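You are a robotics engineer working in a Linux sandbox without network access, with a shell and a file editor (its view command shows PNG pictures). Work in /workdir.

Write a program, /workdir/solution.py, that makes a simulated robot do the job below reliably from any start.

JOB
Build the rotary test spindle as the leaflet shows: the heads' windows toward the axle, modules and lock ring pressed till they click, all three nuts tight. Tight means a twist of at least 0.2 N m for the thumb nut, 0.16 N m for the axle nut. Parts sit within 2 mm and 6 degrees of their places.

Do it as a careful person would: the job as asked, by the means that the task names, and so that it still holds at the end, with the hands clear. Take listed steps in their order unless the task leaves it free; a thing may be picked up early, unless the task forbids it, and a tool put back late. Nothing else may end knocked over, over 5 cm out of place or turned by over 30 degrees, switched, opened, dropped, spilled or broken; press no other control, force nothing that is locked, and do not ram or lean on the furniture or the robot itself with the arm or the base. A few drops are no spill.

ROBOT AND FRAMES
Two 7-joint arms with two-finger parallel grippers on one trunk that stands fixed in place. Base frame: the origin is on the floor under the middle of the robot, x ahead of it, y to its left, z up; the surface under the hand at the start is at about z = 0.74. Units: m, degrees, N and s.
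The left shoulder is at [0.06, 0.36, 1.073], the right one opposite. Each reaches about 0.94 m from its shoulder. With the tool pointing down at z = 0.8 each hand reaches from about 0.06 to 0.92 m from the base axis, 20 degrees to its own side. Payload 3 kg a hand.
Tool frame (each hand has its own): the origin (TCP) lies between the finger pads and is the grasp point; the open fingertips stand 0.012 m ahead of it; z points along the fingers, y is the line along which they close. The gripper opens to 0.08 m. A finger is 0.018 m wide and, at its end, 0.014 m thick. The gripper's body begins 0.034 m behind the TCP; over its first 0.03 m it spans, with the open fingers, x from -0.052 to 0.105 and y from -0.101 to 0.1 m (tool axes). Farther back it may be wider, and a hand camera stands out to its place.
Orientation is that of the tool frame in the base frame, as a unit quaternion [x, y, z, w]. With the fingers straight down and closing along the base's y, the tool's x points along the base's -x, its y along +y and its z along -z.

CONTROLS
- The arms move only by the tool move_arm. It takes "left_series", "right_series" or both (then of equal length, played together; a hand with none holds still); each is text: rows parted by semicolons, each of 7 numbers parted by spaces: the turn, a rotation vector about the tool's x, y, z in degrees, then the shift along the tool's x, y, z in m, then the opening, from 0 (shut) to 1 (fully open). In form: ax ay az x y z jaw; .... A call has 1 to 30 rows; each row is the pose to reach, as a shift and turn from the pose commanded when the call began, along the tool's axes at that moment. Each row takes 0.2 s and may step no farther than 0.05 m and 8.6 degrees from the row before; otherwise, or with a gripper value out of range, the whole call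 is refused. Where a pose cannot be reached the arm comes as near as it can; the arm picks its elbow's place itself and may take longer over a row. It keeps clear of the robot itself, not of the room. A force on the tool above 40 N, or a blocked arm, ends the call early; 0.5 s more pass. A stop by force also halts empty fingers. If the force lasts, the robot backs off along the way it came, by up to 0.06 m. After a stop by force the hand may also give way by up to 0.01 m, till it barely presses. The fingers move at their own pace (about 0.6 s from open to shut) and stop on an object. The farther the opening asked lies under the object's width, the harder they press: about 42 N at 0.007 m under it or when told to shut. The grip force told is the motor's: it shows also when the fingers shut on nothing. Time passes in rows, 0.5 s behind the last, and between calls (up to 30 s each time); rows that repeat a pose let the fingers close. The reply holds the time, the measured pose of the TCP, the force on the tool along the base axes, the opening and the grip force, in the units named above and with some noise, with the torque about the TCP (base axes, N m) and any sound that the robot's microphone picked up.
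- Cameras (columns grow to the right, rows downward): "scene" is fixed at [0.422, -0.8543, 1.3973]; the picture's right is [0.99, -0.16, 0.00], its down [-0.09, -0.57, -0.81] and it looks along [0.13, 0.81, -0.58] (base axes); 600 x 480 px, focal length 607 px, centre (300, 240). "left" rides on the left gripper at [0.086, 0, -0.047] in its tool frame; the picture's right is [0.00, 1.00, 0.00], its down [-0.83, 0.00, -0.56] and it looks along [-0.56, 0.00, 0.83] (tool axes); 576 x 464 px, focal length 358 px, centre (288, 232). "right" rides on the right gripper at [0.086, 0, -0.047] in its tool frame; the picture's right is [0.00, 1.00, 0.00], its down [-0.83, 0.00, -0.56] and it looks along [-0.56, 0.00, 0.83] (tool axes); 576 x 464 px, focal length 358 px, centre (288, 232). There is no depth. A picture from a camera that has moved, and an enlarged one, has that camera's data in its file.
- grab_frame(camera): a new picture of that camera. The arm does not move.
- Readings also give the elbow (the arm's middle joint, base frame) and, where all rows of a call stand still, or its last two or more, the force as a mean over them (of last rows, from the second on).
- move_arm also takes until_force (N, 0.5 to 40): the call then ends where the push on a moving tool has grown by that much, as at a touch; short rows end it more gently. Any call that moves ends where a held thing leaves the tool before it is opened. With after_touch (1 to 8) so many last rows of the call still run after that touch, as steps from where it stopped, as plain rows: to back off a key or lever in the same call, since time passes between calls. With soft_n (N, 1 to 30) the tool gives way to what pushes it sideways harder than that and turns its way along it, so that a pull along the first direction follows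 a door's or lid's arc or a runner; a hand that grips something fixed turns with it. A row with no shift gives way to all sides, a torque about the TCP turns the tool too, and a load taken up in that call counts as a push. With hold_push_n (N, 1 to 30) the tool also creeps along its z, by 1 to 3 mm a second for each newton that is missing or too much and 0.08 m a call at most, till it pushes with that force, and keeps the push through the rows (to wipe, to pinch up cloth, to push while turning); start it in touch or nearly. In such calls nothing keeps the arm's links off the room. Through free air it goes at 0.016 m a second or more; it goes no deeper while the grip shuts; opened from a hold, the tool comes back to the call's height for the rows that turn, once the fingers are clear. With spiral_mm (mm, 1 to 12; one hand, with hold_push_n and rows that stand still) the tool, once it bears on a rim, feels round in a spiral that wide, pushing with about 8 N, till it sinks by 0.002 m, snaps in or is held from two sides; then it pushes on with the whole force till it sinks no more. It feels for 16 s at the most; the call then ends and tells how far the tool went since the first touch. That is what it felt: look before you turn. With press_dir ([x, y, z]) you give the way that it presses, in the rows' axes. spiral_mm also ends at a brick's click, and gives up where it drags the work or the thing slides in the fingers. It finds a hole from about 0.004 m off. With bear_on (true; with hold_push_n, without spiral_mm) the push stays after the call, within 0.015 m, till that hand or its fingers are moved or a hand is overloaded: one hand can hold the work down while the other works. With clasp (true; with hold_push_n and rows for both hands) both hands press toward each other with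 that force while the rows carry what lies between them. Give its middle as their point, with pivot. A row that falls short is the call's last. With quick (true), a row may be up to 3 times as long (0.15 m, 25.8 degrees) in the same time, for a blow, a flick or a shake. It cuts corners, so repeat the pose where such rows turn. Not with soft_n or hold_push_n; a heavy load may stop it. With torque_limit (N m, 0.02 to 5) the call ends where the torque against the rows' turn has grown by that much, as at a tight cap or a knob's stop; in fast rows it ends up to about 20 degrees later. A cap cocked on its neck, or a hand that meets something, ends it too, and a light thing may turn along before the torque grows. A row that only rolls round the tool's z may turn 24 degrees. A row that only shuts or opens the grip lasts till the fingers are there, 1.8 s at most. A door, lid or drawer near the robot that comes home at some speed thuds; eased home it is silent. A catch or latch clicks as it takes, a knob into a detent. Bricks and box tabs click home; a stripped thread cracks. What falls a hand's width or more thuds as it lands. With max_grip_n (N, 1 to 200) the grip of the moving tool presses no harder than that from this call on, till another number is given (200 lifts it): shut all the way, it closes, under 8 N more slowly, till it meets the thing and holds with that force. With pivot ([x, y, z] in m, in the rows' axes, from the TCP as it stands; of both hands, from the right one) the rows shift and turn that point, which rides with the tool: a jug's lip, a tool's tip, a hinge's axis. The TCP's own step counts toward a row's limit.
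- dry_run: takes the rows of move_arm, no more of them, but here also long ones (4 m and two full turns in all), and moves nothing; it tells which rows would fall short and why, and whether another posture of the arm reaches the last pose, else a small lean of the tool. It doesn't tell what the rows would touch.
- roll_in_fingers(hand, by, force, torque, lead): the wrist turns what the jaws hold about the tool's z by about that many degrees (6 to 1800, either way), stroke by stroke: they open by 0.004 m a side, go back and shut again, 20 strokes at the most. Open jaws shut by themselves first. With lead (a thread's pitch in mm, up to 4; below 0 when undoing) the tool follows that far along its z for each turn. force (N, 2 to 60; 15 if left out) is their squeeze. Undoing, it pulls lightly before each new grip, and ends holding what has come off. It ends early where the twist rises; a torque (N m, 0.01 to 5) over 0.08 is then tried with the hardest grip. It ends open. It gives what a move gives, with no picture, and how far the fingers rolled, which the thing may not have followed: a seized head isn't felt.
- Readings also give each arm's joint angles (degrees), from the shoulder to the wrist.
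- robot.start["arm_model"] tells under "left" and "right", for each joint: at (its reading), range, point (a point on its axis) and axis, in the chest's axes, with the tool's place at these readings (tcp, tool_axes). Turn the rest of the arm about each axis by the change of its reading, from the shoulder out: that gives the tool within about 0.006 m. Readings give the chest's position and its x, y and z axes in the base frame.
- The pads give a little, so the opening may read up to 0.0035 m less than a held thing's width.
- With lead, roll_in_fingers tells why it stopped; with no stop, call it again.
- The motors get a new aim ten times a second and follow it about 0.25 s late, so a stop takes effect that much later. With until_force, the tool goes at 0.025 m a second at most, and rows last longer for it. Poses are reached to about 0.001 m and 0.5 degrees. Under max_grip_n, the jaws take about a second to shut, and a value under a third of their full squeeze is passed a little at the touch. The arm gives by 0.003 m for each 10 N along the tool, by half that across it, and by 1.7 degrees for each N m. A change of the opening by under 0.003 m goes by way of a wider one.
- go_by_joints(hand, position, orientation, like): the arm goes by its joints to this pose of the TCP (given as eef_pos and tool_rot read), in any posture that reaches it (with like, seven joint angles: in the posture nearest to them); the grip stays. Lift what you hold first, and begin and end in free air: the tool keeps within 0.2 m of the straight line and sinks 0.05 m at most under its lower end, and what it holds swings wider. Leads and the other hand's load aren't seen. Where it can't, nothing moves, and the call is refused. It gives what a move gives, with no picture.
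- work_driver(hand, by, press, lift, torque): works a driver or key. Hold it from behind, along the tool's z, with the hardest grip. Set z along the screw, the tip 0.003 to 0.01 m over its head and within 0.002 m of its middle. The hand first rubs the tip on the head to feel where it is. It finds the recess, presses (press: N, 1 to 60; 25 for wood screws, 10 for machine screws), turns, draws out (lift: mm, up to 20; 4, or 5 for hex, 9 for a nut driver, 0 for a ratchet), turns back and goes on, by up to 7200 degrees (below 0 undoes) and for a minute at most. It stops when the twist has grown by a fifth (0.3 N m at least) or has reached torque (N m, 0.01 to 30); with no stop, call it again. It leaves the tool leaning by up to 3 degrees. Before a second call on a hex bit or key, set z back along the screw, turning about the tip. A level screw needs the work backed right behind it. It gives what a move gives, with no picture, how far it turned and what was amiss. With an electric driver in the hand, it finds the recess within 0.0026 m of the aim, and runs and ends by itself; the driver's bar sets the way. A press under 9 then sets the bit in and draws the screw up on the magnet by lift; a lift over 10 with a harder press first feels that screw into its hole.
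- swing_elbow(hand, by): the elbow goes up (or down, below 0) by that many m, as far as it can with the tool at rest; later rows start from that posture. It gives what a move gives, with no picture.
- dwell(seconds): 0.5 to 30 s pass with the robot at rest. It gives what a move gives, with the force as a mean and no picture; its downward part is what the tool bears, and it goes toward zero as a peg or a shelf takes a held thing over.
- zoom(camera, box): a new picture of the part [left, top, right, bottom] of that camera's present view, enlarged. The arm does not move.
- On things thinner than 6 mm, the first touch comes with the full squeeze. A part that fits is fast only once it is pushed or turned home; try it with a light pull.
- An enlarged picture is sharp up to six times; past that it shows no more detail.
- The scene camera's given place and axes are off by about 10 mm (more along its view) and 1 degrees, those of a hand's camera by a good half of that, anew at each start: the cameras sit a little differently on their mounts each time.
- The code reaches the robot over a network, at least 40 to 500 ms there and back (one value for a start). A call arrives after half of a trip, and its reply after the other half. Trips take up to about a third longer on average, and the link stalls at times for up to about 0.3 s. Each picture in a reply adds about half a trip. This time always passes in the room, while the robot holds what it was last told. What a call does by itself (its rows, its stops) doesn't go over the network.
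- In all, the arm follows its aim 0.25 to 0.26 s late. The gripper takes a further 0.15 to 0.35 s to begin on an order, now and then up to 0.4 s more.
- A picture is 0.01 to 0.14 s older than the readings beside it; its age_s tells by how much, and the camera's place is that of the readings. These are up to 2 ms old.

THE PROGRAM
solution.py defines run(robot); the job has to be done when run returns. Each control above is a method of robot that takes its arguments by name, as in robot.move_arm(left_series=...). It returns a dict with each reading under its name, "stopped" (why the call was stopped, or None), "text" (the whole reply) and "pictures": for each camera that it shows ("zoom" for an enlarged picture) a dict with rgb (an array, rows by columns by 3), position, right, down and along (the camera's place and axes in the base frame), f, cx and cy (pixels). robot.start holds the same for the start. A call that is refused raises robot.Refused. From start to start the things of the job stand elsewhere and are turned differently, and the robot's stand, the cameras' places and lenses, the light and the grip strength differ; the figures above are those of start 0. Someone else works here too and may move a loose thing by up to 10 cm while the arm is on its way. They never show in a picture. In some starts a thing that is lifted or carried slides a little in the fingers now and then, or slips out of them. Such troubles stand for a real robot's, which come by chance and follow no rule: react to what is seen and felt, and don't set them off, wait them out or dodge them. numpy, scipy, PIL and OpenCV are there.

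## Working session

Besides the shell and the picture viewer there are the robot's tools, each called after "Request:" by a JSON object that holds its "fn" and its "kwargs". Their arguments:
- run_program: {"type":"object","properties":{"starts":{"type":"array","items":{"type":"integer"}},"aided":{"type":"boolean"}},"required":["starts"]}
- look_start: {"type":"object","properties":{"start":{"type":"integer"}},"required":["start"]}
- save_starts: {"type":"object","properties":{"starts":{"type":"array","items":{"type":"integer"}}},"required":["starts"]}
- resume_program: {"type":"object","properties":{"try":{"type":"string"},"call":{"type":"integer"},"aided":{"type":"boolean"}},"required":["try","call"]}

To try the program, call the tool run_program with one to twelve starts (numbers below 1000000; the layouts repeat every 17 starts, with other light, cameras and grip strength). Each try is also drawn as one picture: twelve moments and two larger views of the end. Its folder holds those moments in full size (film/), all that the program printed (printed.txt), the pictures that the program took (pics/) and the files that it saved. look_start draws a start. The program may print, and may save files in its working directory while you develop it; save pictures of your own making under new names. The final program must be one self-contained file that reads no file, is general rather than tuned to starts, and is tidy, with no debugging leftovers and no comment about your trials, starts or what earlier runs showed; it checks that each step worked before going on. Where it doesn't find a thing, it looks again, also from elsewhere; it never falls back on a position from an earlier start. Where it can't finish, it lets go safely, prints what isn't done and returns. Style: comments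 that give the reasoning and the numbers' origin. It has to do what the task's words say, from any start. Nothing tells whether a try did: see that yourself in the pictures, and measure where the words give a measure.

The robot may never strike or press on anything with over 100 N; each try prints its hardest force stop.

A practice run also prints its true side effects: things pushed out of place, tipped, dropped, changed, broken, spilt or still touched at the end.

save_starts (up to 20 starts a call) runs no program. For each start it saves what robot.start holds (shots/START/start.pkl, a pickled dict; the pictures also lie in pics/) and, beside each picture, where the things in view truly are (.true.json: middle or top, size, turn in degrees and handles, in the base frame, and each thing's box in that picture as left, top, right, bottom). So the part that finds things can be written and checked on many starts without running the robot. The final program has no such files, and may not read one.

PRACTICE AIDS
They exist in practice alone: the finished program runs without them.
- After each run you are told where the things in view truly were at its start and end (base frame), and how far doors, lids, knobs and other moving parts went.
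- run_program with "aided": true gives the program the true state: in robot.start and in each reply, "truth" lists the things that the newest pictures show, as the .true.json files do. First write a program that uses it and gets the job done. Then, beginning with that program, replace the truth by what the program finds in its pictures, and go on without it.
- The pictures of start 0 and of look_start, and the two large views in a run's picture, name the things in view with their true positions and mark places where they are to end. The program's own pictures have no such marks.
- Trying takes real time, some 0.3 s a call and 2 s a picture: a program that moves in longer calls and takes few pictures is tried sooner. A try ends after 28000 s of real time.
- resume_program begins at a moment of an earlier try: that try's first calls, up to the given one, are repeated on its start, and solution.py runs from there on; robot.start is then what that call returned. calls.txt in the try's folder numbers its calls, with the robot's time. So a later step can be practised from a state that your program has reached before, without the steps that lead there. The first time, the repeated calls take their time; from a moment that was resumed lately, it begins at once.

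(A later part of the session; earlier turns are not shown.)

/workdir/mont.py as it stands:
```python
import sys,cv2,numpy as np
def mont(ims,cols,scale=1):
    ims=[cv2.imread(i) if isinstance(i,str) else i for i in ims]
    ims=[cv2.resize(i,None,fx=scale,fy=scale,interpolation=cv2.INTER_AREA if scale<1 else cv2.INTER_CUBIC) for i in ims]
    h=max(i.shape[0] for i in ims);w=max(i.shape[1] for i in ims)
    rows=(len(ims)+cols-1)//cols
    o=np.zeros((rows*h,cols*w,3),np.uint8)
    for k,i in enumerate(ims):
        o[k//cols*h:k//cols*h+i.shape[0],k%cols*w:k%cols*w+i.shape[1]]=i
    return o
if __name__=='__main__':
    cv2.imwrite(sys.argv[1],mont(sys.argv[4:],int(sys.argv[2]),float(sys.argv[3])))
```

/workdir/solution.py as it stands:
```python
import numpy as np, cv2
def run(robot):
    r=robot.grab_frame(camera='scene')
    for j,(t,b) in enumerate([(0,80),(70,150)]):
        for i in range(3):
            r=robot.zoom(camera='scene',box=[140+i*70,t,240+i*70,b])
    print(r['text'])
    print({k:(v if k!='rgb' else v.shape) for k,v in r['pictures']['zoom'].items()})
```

View /workdir/v/a.jpg

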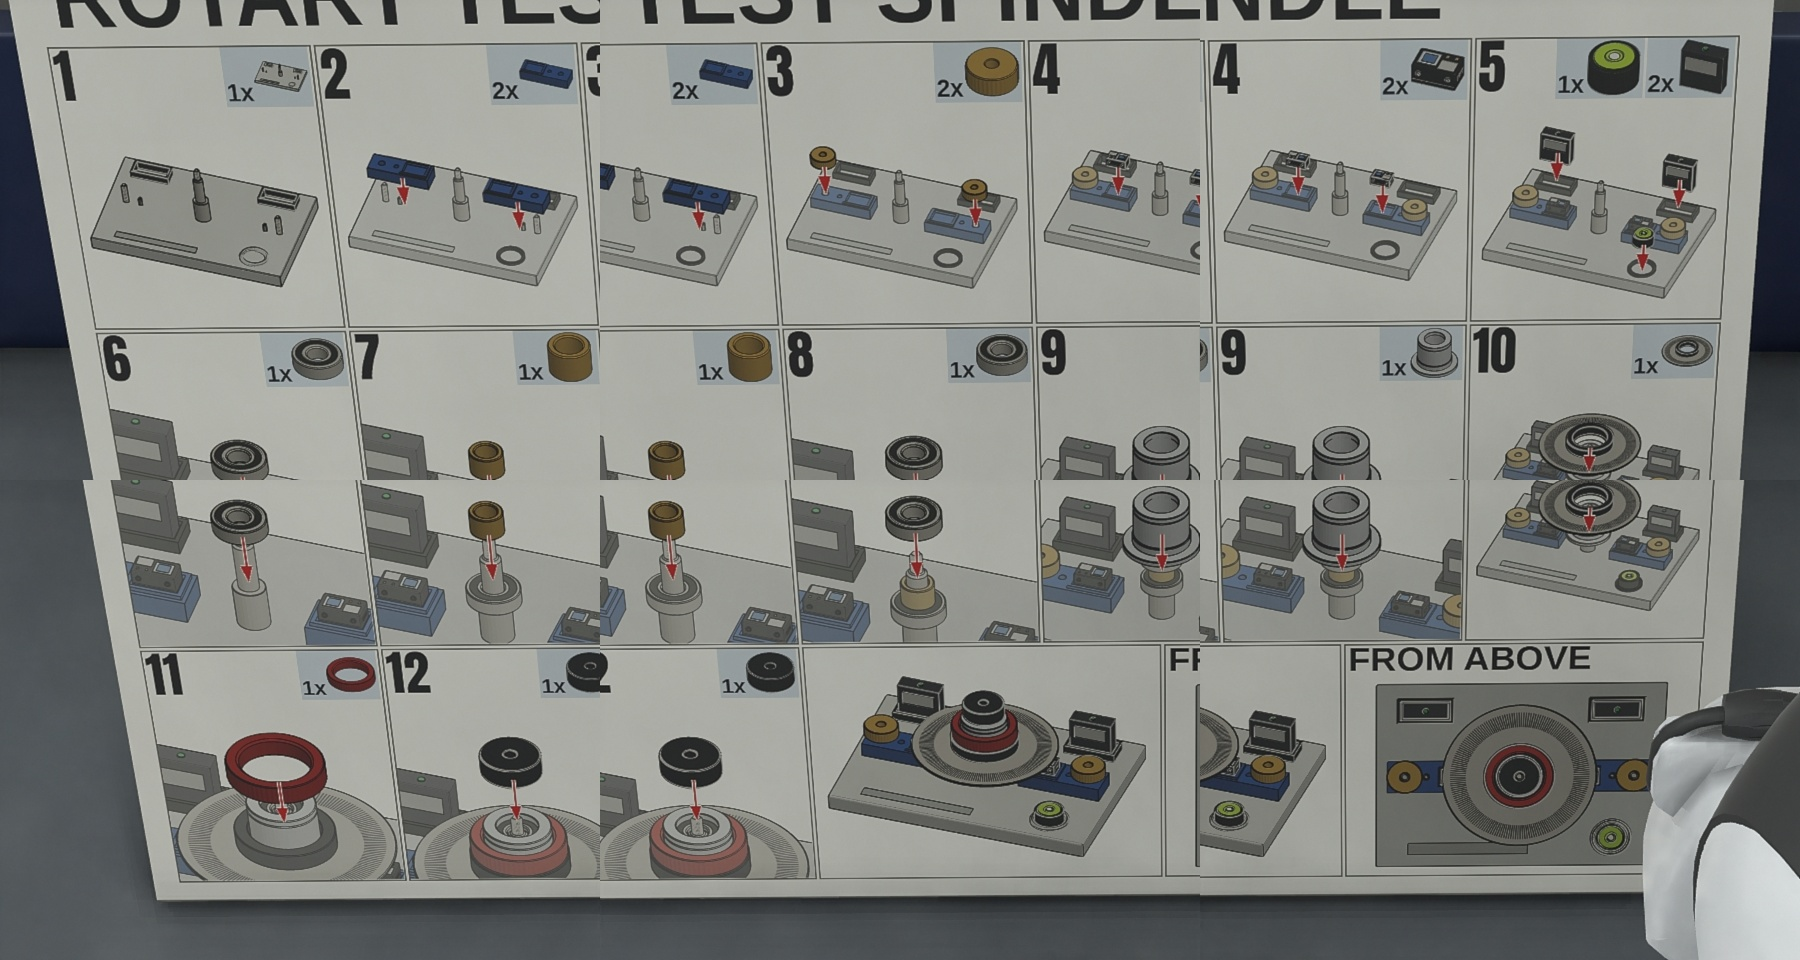

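```bash
cd /workdir; mkdir -p dev; cat > dev/lib0.py <<'E'
import numpy as np, cv2, time, pickle
from scipy.spatial.transform import Rotation as Rot
def down(yaw=0., pitch=0.):
    return Rot.from_euler('z',yaw,degrees=True).as_matrix()@Rot.from_euler('y',pitch,degrees=True).as_matrix()@np.diag([-1.,1,-1])
CAM=np.array([0.086,0,-0.047]); ALONG=np.array([-0.5627,0,0.8267])
class Arm:
    def __init__(s,robot,side):
        s.robot=robot;s.side=side;s.jaw=1.;s.take(robot.start)
    def take(s,r):
        s.r=r;s.p=np.array(r[s.side+'_eef_pos']);s.R=Rot.from_quat(r[s.side+'_tool_rot']).as_matrix()
        s.f=np.array(r[s.side+'_force']);s.w=r[s.side+'_gripper_width'];return r
    def go(s,p=None,R=None,jaw=None,step=0.04,rstep=8,hold=0,**kw):
        p=s.p if p is None else np.array(p,float);R=s.R if R is None else R
        if jaw is not None: s.jaw=jaw
        d=s.R.T@(p-s.p);w=Rot.from_matrix(s.R.T@R).as_rotvec(degrees=True)
        n=int(max(1,np.ceil(np.linalg.norm(d)/step),np.ceil(np.linalg.norm(w)/rstep)))
        rows=[np.r_[w*k/n,d*k/n,s.jaw] for k in list(range(1,n+1))+[n]*hold]
        txt='; '.join(' '.join('%.5f'%v for v in r) for r in rows)
        return s.take(s.robot.move_arm(**{s.side+'_series':txt},**kw))
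    def look(s,pt,dist,yaw=0,pitch=0):
        R=down(yaw,pitch);return s.go(np.array(pt)-R@(CAM+ALONG*dist),R)
    def zoom(s,k,c=(288,232)):
        return s.robot.zoom(camera=s.side,box=[c[0]-288/k,c[1]-232/k,c[0]+288/k,c[1]+232/k])
E
cat dev/lib0.py - > solution.py <<'E'
def run(robot):
    L=Arm(robot,'left');A=Arm(robot,'right')
    print(robot.start.get('truth'))
    t=time.time()
    r=A.look([0.61,0.02,0.76],0.25,0,34.2);print(r['text'],r.keys(),r['pictures'].keys(),time.time()-t);print(r.get('truth'))
    r=robot.grab_frame(camera='right');print(r['text'],r.keys());print(r.get('truth'))
    for c in [(192,155),(384,155),(192,310),(384,310)]: r=A.zoom(2.5,c)
    print(r['text'],r.keys());print(r.get('truth'))
    A.look([0.61,0.02,0.77],0.22,0,-10)
    for c in [(144,232),(288,232),(432,232)]: r=A.zoom(3,c)
    for p in [[0.657,-0.205,0.748],[0.455,-0.013,0.744],[0.543,-0.107,0.746],[0.456,0.065,0.757],[0.602,-0.366,0.75],[0.532,-0.273,0.749],[0.622,-0.272,0.753]]:
        A.look(p,0.2);A.zoom(6 if p[1] not in(-0.366,0.065,-0.273) else 3)
    A.go([0.5,-0.3,1.0],down())
    for p in [[0.463,0.154,0.747],[0.458,0.223,0.745],[0.566,0.18,0.75],[0.59,0.351,0.751],[0.65,0.242,0.76],[0.368,0.111,0.756]]:
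        L.look(p,0.2);L.zoom(6)
    L.look([0.65,0.242,0.76],0.2,-60);L.zoom(6)
    L.look([0.65,0.242,0.76],0.2,80);L.zoom(6)
    robot.grab_frame(camera='left')
    print(time.time()-t)
E
```

```text
(no output)
```

Request:
{"fn": "run_program", "kwargs": {"starts": [1], "aided": true}}

```text
start 1: the program ran to its end; ended at 39 s after 42 calls; force stops 0; side effects: none; picture: runs/003_start1/film.png
truly, at the start (base frame, m): head bracket middle [0.463, 0.154, 0.747], turned 172.0 degrees; read head middle [0.458, 0.223, 0.745], turned 29.0 degrees; ball bearing middle [0.657, -0.205, 0.748], turned 83.0 degrees; head bracket middle [0.807, 0.361, 0.747], turned 155.0 degrees; read head middle [0.766, 0.008, 0.745], turned 159.0 degrees; ball bearing middle [0.455, -0.013, 0.744], turned 72.0 degrees; bubble level middle [0.566, 0.18, 0.75], turned -171.0 degrees; bearing spacer middle [0.543, -0.107, 0.746], turned -78.0 degrees; spindle hub middle [0.456, 0.065, 0.757], turned 135.0 degrees; code disc middle [0.602, -0.366, 0.75], turned -114.0 degrees; thumb nut middle [0.59, 0.351, 0.751], turned 18.0 degrees; interface module middle [0.65, 0.242, 0.76], turned 16.0 degrees; thumb nut middle [0.752, 0.113, 0.747], turned -60.0 degrees; interface module middle [0.368, 0.111, 0.756], turned -159.0 degrees; lock ring middle [0.532, -0.273, 0.749], turned -155.0 degrees; axle nut middle [0.622, -0.272, 0.753], turned 138.0 degrees
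truly, at the end (base frame, m): head bracket middle [0.463, 0.154, 0.747], turned 172.0 degrees; read head middle [0.458, 0.223, 0.745], turned 29.0 degrees; ball bearing middle [0.657, -0.205, 0.748], turned 83.0 degrees; head bracket middle [0.807, 0.361, 0.747], turned 155.0 degrees; read head middle [0.766, 0.008, 0.745], turned 159.0 degrees; ball bearing middle [0.455, -0.013, 0.744], turned 72.0 degrees; bubble level middle [0.566, 0.18, 0.75], turned -171.0 degrees; bearing spacer middle [0.543, -0.107, 0.746], turned -78.0 degrees; spindle hub middle [0.456, 0.065, 0.757], turned 135.0 degrees; code disc middle [0.602, -0.366, 0.75], turned -114.0 degrees; thumb nut middle [0.59, 0.351, 0.751], turned 18.0 degrees; interface module middle [0.65, 0.242, 0.76], turned 16.0 degrees; thumb nut middle [0.752, 0.113, 0.747], turned -60.0 degrees; interface module middle [0.368, 0.111, 0.756], turned -159.0 degrees; lock ring middle [0.532, -0.273, 0.749], turned -155.0 degrees; axle nut middle [0.622, -0.272, 0.753], turned 138.0 degrees
 'tilt': 0, 'foot_top_z': [0.744, 0.762]}]
2.50 times; it has an f, cx and cy of its own dict_keys(['stopped', 'text', '2.50 times; it has an f, cx and cy of its own', 'truth', 'pictures'])
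[{'name': 'head bracket', 'centre': [0.463, 0.154, 0.747], 'size': [0.063, 0.024, 0.014], 'yaw': 172.0, 'tilt': 0, 'foot_top_z': [0.74, 0.754]}, {'name': 'read head', 'centre': [0.458, 0.223, 0.745], 'size': [0.021, 0.013, 0.01], 'yaw': 29.0, 'tilt': 0, 'foot_top_z': [0.74, 0.75]}, {'name': 'ball bearing', 'centre': [0.657, -0.205, 0.748], 'size': [0.026, 0.026, 0.008], 'yaw': 83.0, 'tilt': 0, 'foot_top_z': [0.744, 0.752]}, {'name': 'head bracket', 'centre': [0.807, 0.361, 0.747], 'size': [0.063, 0.024, 0.014], 'yaw': 155.0, 'tilt': 0, 'foot_top_z': [0.74, 0.754]}, {'name': 'read head', 'centre': [0.766, 0.008, 0.745], 'size': [0.021, 0.013, 0.01], 'yaw': 159.0, 'tilt': 0, 'foot_top_z': [0.74, 0.75]}, {'name': 'ball bearing', 'centre': [0.455, -0.013, 0.744], 'size': [0.026, 0.026, 0.008], 'yaw': 72.0, 'tilt': 0, 'foot_top_z': [0.74, 0.748]}, {'name': 'bubble level', 'centre': [0.566, 0.18, 0.75], 'size': [0.022, 0.022, 0.012], 'yaw': -171.0, 'tilt': 0, 'foot_top_z': [0.744, 0.756]}, {'name': 'bearing spacer', 'centre': [0.543, -0.107, 0.746], 'size': [0.016, 0.016, 0.012], 'yaw': -78.0, 'tilt': 0, 'foot_top_z': [0.74, 0.752]}, {'name': 'spindle hub', 'centre': [0.456, 0.065, 0.757], 'size': [0.048, 0.048, 0.034], 'yaw': 135.0, 'tilt': 0, 'foot_top_z': [0.74, 0.774]}, {'name': 'code disc', 'centre': [0.602, -0.366, 0.75], 'size': [0.108, 0.108, 0.012], 'yaw': -114.0, 'tilt': 0, 'foot_top_z': [0.744, 0.756]}, {'name': 'thumb nut', 'centre': [0.59, 0.351, 0.751], 'size': [0.025, 0.025, 0.014], 'yaw': 18.0, 'tilt': 0, 'foot_top_z': [0.744, 0.758]}, {'name': 'interface module', 'centre': [0.65, 0.242, 0.76], 'size': [0.032, 0.012, 0.032], 'yaw': 16.0, 'tilt': 0, 'foot_top_z': [0.744, 0.776]}, {'name': 'thumb nut', 'centre': [0.752, 0.113, 0.747], 'size': [0.025, 0.025, 0.014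], 'yaw': -60.0, 'tilt': 0, 'foot_top_z': [0.74, 0.754]}, {'name': 'interface module', 'centre': [0.368, 0.111, 0.756], 'size': [0.032, 0.012, 0.032], 'yaw': -159.0, 'tilt': 0, 'foot_top_z': [0.74, 0.772]}, {'name': 'lock ring', 'centre': [0.532, -0.273, 0.749], 'size': [0.048, 0.048, 0.011], 'yaw': -155.0, 'tilt': 0, 'foot_top_z': [0.744, 0.755]}, {'name': 'axle nut', 'centre': [0.622, -0.272, 0.753], 'size': [0.03, 0.03, 0.018], 'yaw': 138.0, 'tilt': 0, 'foot_top_z': [0.744, 0.762]}]
51.31960344314575
```

```bash
cd /workdir; grep -v "^\[{" runs/003_start1/printed.txt | cut -c1-600; ls runs/003_start1/pics | tr '\n' ' '; cat runs/003_start1/calls.txt | head -12; python3 mont.py v/a.jpg 3 1 $(ls runs/003_start1/pics/*.png | sed -n 4,12p);  python3 mont.py v/b.jpg 3 1 $(ls runs/003_start1/pics/*.png | sed -n 13,21p);  python3 mont.py v/c.jpg 3 1 $(ls runs/003_start1/pics/*.png | sed -n 22,30p)
```

```text
clock: 2.4
left_eef_pos: [0.4853, 0.2582, 1.0696]
left_tool_rot: [-0.001, 1.0, 0.0, 0.0]
left_force: [0.4, 0.1, 0.9]
left_ft_torque: [0.03, -0.02, 0.0]
left_gripper_width: 0.0801
left_grasp_force: 0.0
left_joint angles: [5.6, -19.0, 7.4, 139.1, 2.8, 59.8, 11.3]
left_elbow: [0.0329, 0.353, 1.3995]
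right_eef_pos: [0.6525, 0.008, 0.9263]
right_tool_rot: [-0.001, 0.96, 0.001, -0.279]
right_force: [0.8, 0.3, 0.6]
right_ft_torque: [0.02, 0.0, -0.02]
right_gripper_width: 0.0797
right_grasp_force: 0.1
right_joint angles: [23.8, 70.4, 11.8, 26.4, 5.2, 111.9, 31.2]
right_elbow: [0.3489, -0.2152, 1.1019]
right hand out of reach, approached as far as the arm can: row 7 (row 7: the arm is stretched; short by 0.012 m and 2.0 degrees)
right joints allow a turn about the tool's z of: [90.0, -240.0]
chest position: [0.0001, -0.0003, 1.0729]
chest axes: [[1.0, 0.0, 0.0], [0.0, 1.0, 0.0001], [0.0, -0.0001, 1.0]] dict_keys(['stopped', 'text', 'clock', 'left_eef_pos', 'left_tool_rot', 'left_force', 'left_ft_torque', 'left_gripper_width', 'left_grasp_force', 'left_joint angles', 'left_elbow', 'right_eef_pos', 'right_tool_rot', 'right_force', 'right_ft_torque', 'right_gripper_width', 'right_grasp_force', 'right_joint angles', 'right_elbow', 'right hand out of reach, approached as far as the arm can', "right joints allow a turn about the tool's z of", 'chest position', 'chest axes', 'truth', 'pictures']) dict_keys([]) 2.1994569301605225
taken dict_keys(['stopped', 'text', 'taken', 'truth', 'pictures'])
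2.50 times; it has an f, cx and cy of its own dict_keys(['stopped', 'text', '2.50 times; it has an f, cx and cy of its own', 'truth', 'pictures'])
51.31960344314575
000_left.json 000_left.png 000_right.json 000_right.png 000_scene.json 000_scene.png 002_right.json 002_right.png 003_zoom.json 003_zoom.png 004_zoom.json 004_zoom.png 005_zoom.json 005_zoom.png 006_zoom.json 006_zoom.png 009_zoom.json 009_zoom.png 010_zoom.json 010_zoom.png 011_zoom.json 011_zoom.png 013_zoom.json 013_zoom.png 015_zoom.json 015_zoom.png 018_zoom.json 018_zoom.png 020_zoom.json 020_zoom.png 023_zoom.json 023_zoom.png 025_zoom.json 025_zoom.png 027_zoom.json 027_zoom.png 031_zoom.json 031_zoom.png 033_zoom.json 033_zoom.png 035_zoom.json 035_zoom.png 037_zoom.json 037_zoom.png 040_zoom.json 040_zoom.png 042_zoom.json 042_zoom.png 045_zoom.json 045_zoom.png 047_zoom.json 047_zoom.png 048_left.json 048_left.png 1 2.4 s move_arm
2 2.4 s grab_frame
3 2.6 s zoom
4 2.7 s zoom
5 2.9 s zoom
6 3.0 s zoom
7 5.2 s move_arm
8 5.2 s zoom
9 5.4 s zoom
10 5.5 s zoom
11 7.6 s move_arm
12 7.7 s zoom
```

View /workdir/v/a.jpg

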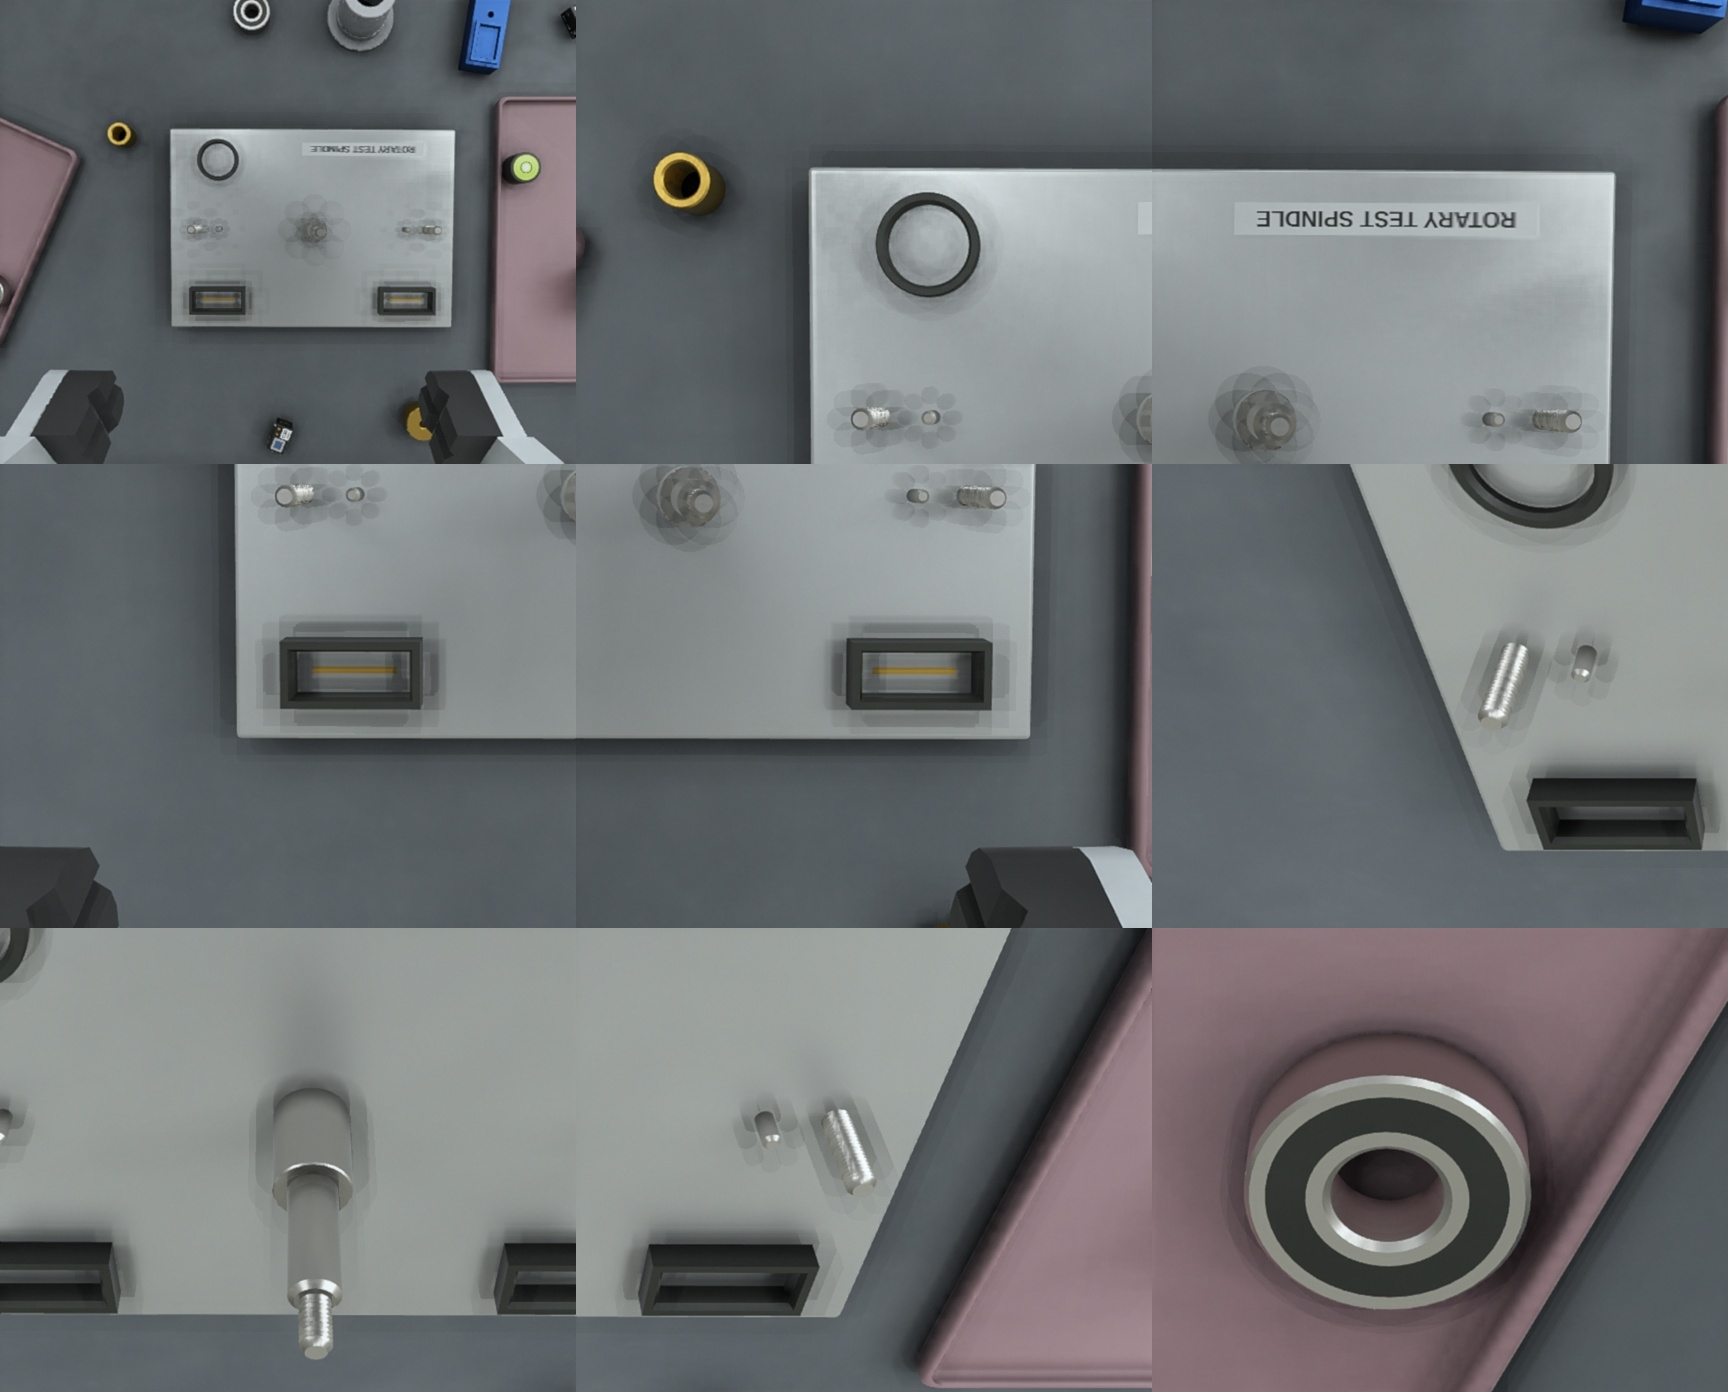

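View /workdir/v/b.jpg

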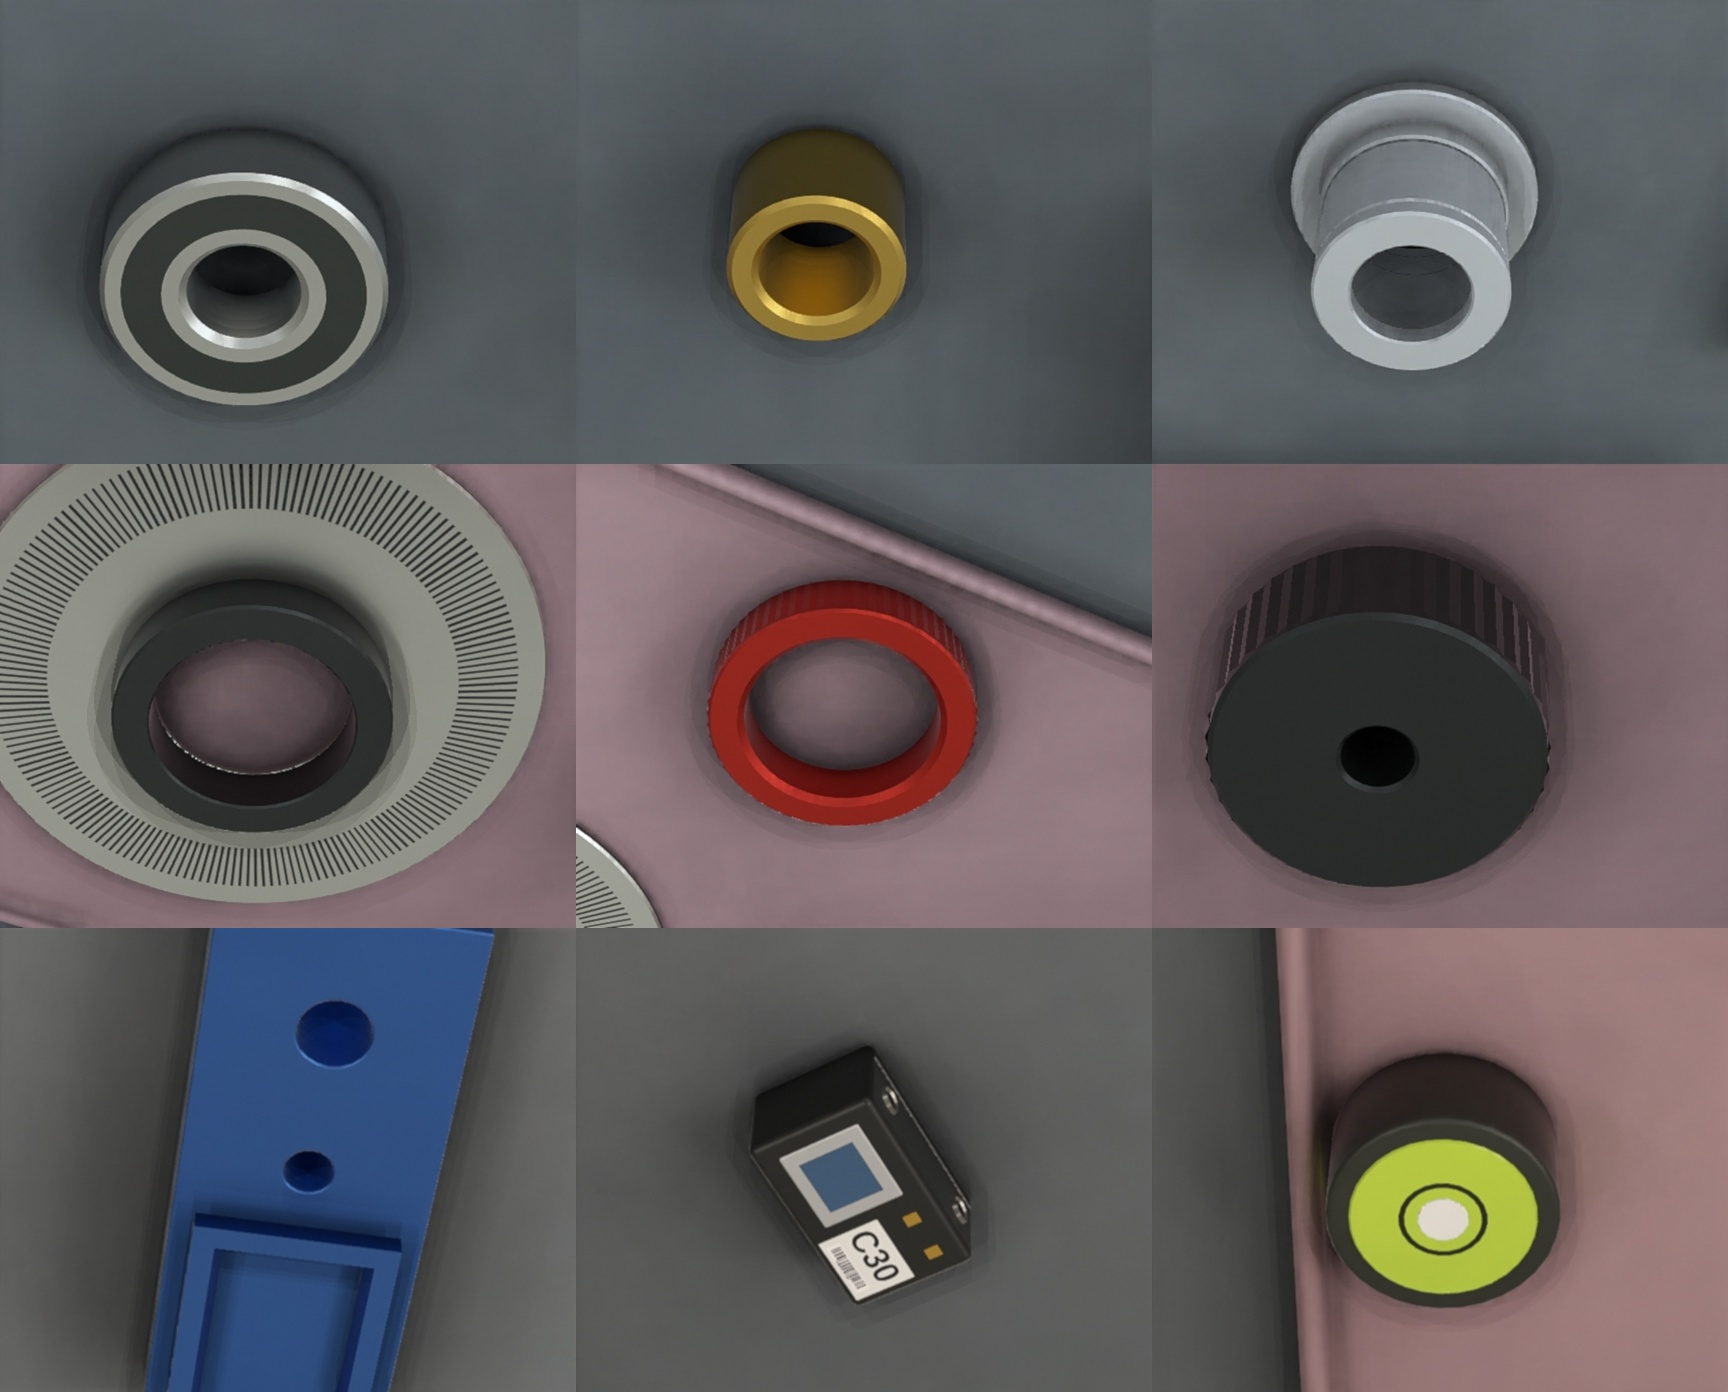

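View /workdir/v/c.jpg

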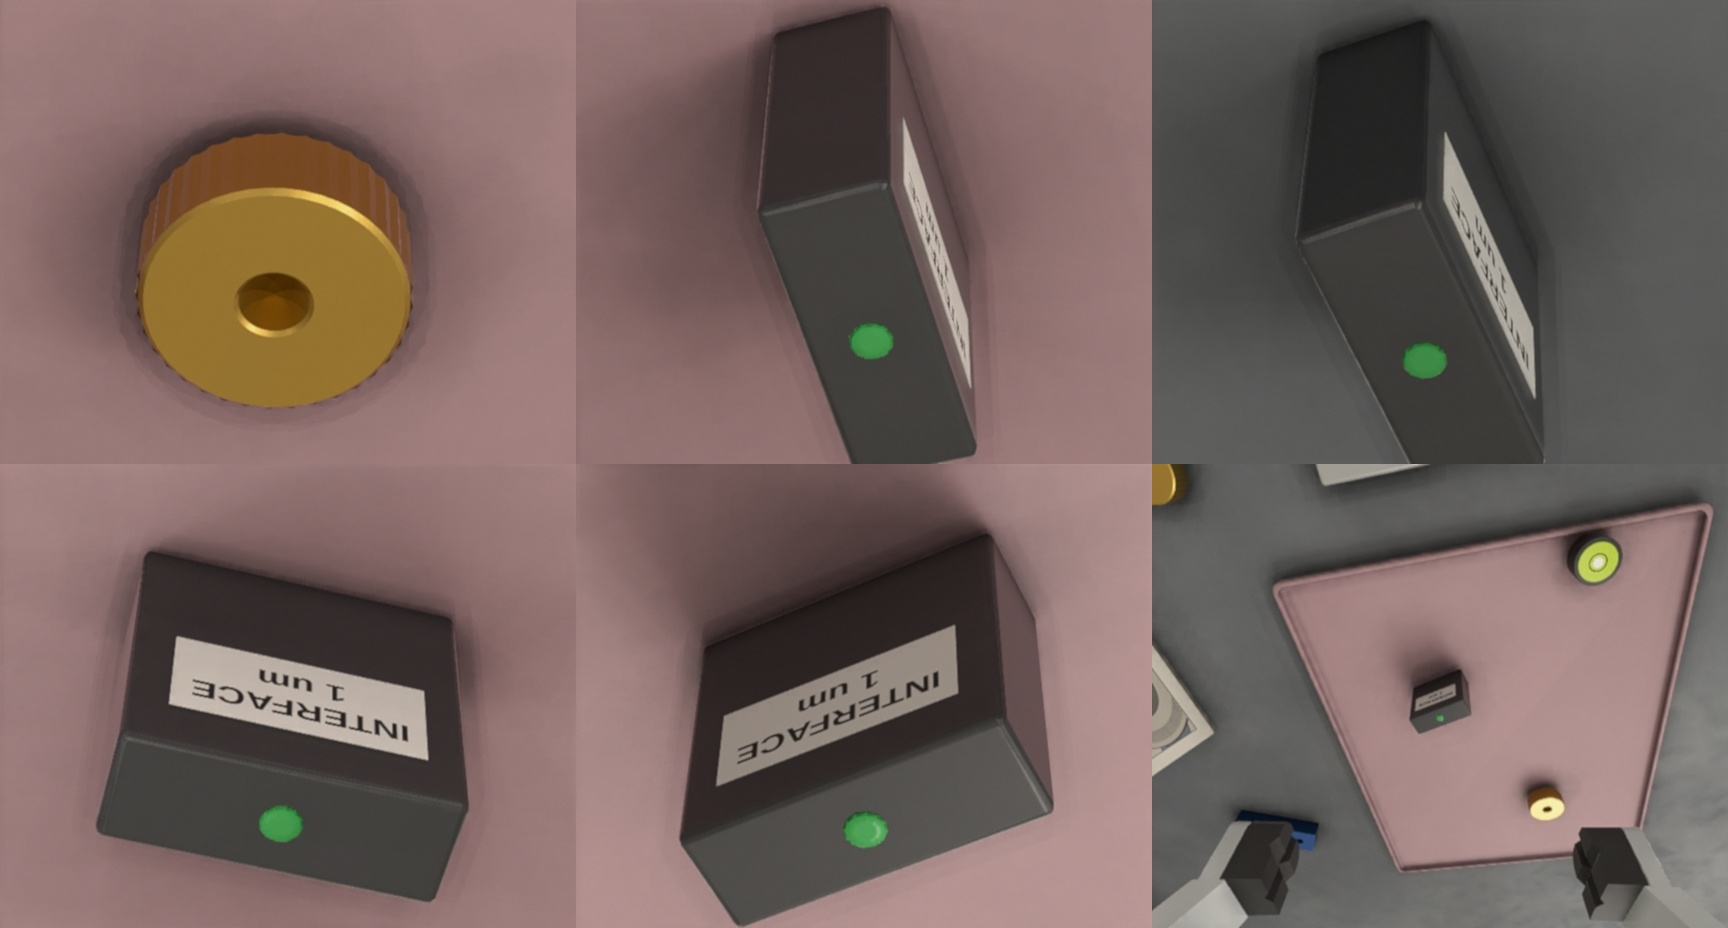

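```bash
cd /workdir; cat dev/lib0.py - > solution.py <<'E'
def run(robot):
    L=Arm(robot,'left');A=Arm(robot,'right');D=[]
    t=time.time();tm=0;tp=0
    def shot(a,k=1,c=(288,232),tag=''):
        nonlocal tp
        t0=time.time()
        r=a.zoom(k,c) if k>1 else robot.grab_frame(camera=a.side)
        tp+=time.time()-t0
        p=list(r['pictures'].values())[0];D.append(dict(p,side=a.side,p=a.p,R=a.R,tag=tag,q=a.r[a.side+'_joint angles']))
    C=np.array([0.61,0.03,0.752])
    L.go([0.45,0.4,1.05])
    for a in (A,L):
        for (d,yaw,pitch,k) in [(0.25,0,0,1.5),(0.22,-50,0,1.2),(0.22,-100,0,1.2),(0.25,-60,20,1.3),(0.2,0,25,1.2),(0.25,60,20,1.3),(0.22,100,0,1.2),(0.22,50,0,1.2),(0.35,0,-15,2),(0.2,0,-5,1)]:
            R=down(yaw,pitch);goal=C-R@(CAM+ALONG*d)
            t0=time.time();r=a.look(C,d,yaw,pitch);tm+=time.time()-t0
            p1=a.p;a.take(robot.dwell(seconds=0.5));p2=a.p
            print(a.side,np.round((p1-goal)*1e3,2),np.round((p2-goal)*1e3,2),np.round(Rot.from_matrix(a.R@R.T).as_rotvec(degrees=True),2),[k for k in r if 'reach' in k],r.get(a.side+" joints allow a turn about the tool's z of"))
            shot(a,k,tag='plate')
        a.go([0.45,0.4 if a is L else -0.4,1.05],down())
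    for j in (1,0.5,0.25,0):
        L.go(jaw=j,hold=4);print(L.w);shot(L,1,tag='fing%g'%L.w)
        if j==0.25: shot(L,3,(288,386),tag='fing%g'%L.w)
    print(time.time()-t,tm,tp)
    pickle.dump(D,open('D.pkl','wb'))
E
```

```text
(no output)
```

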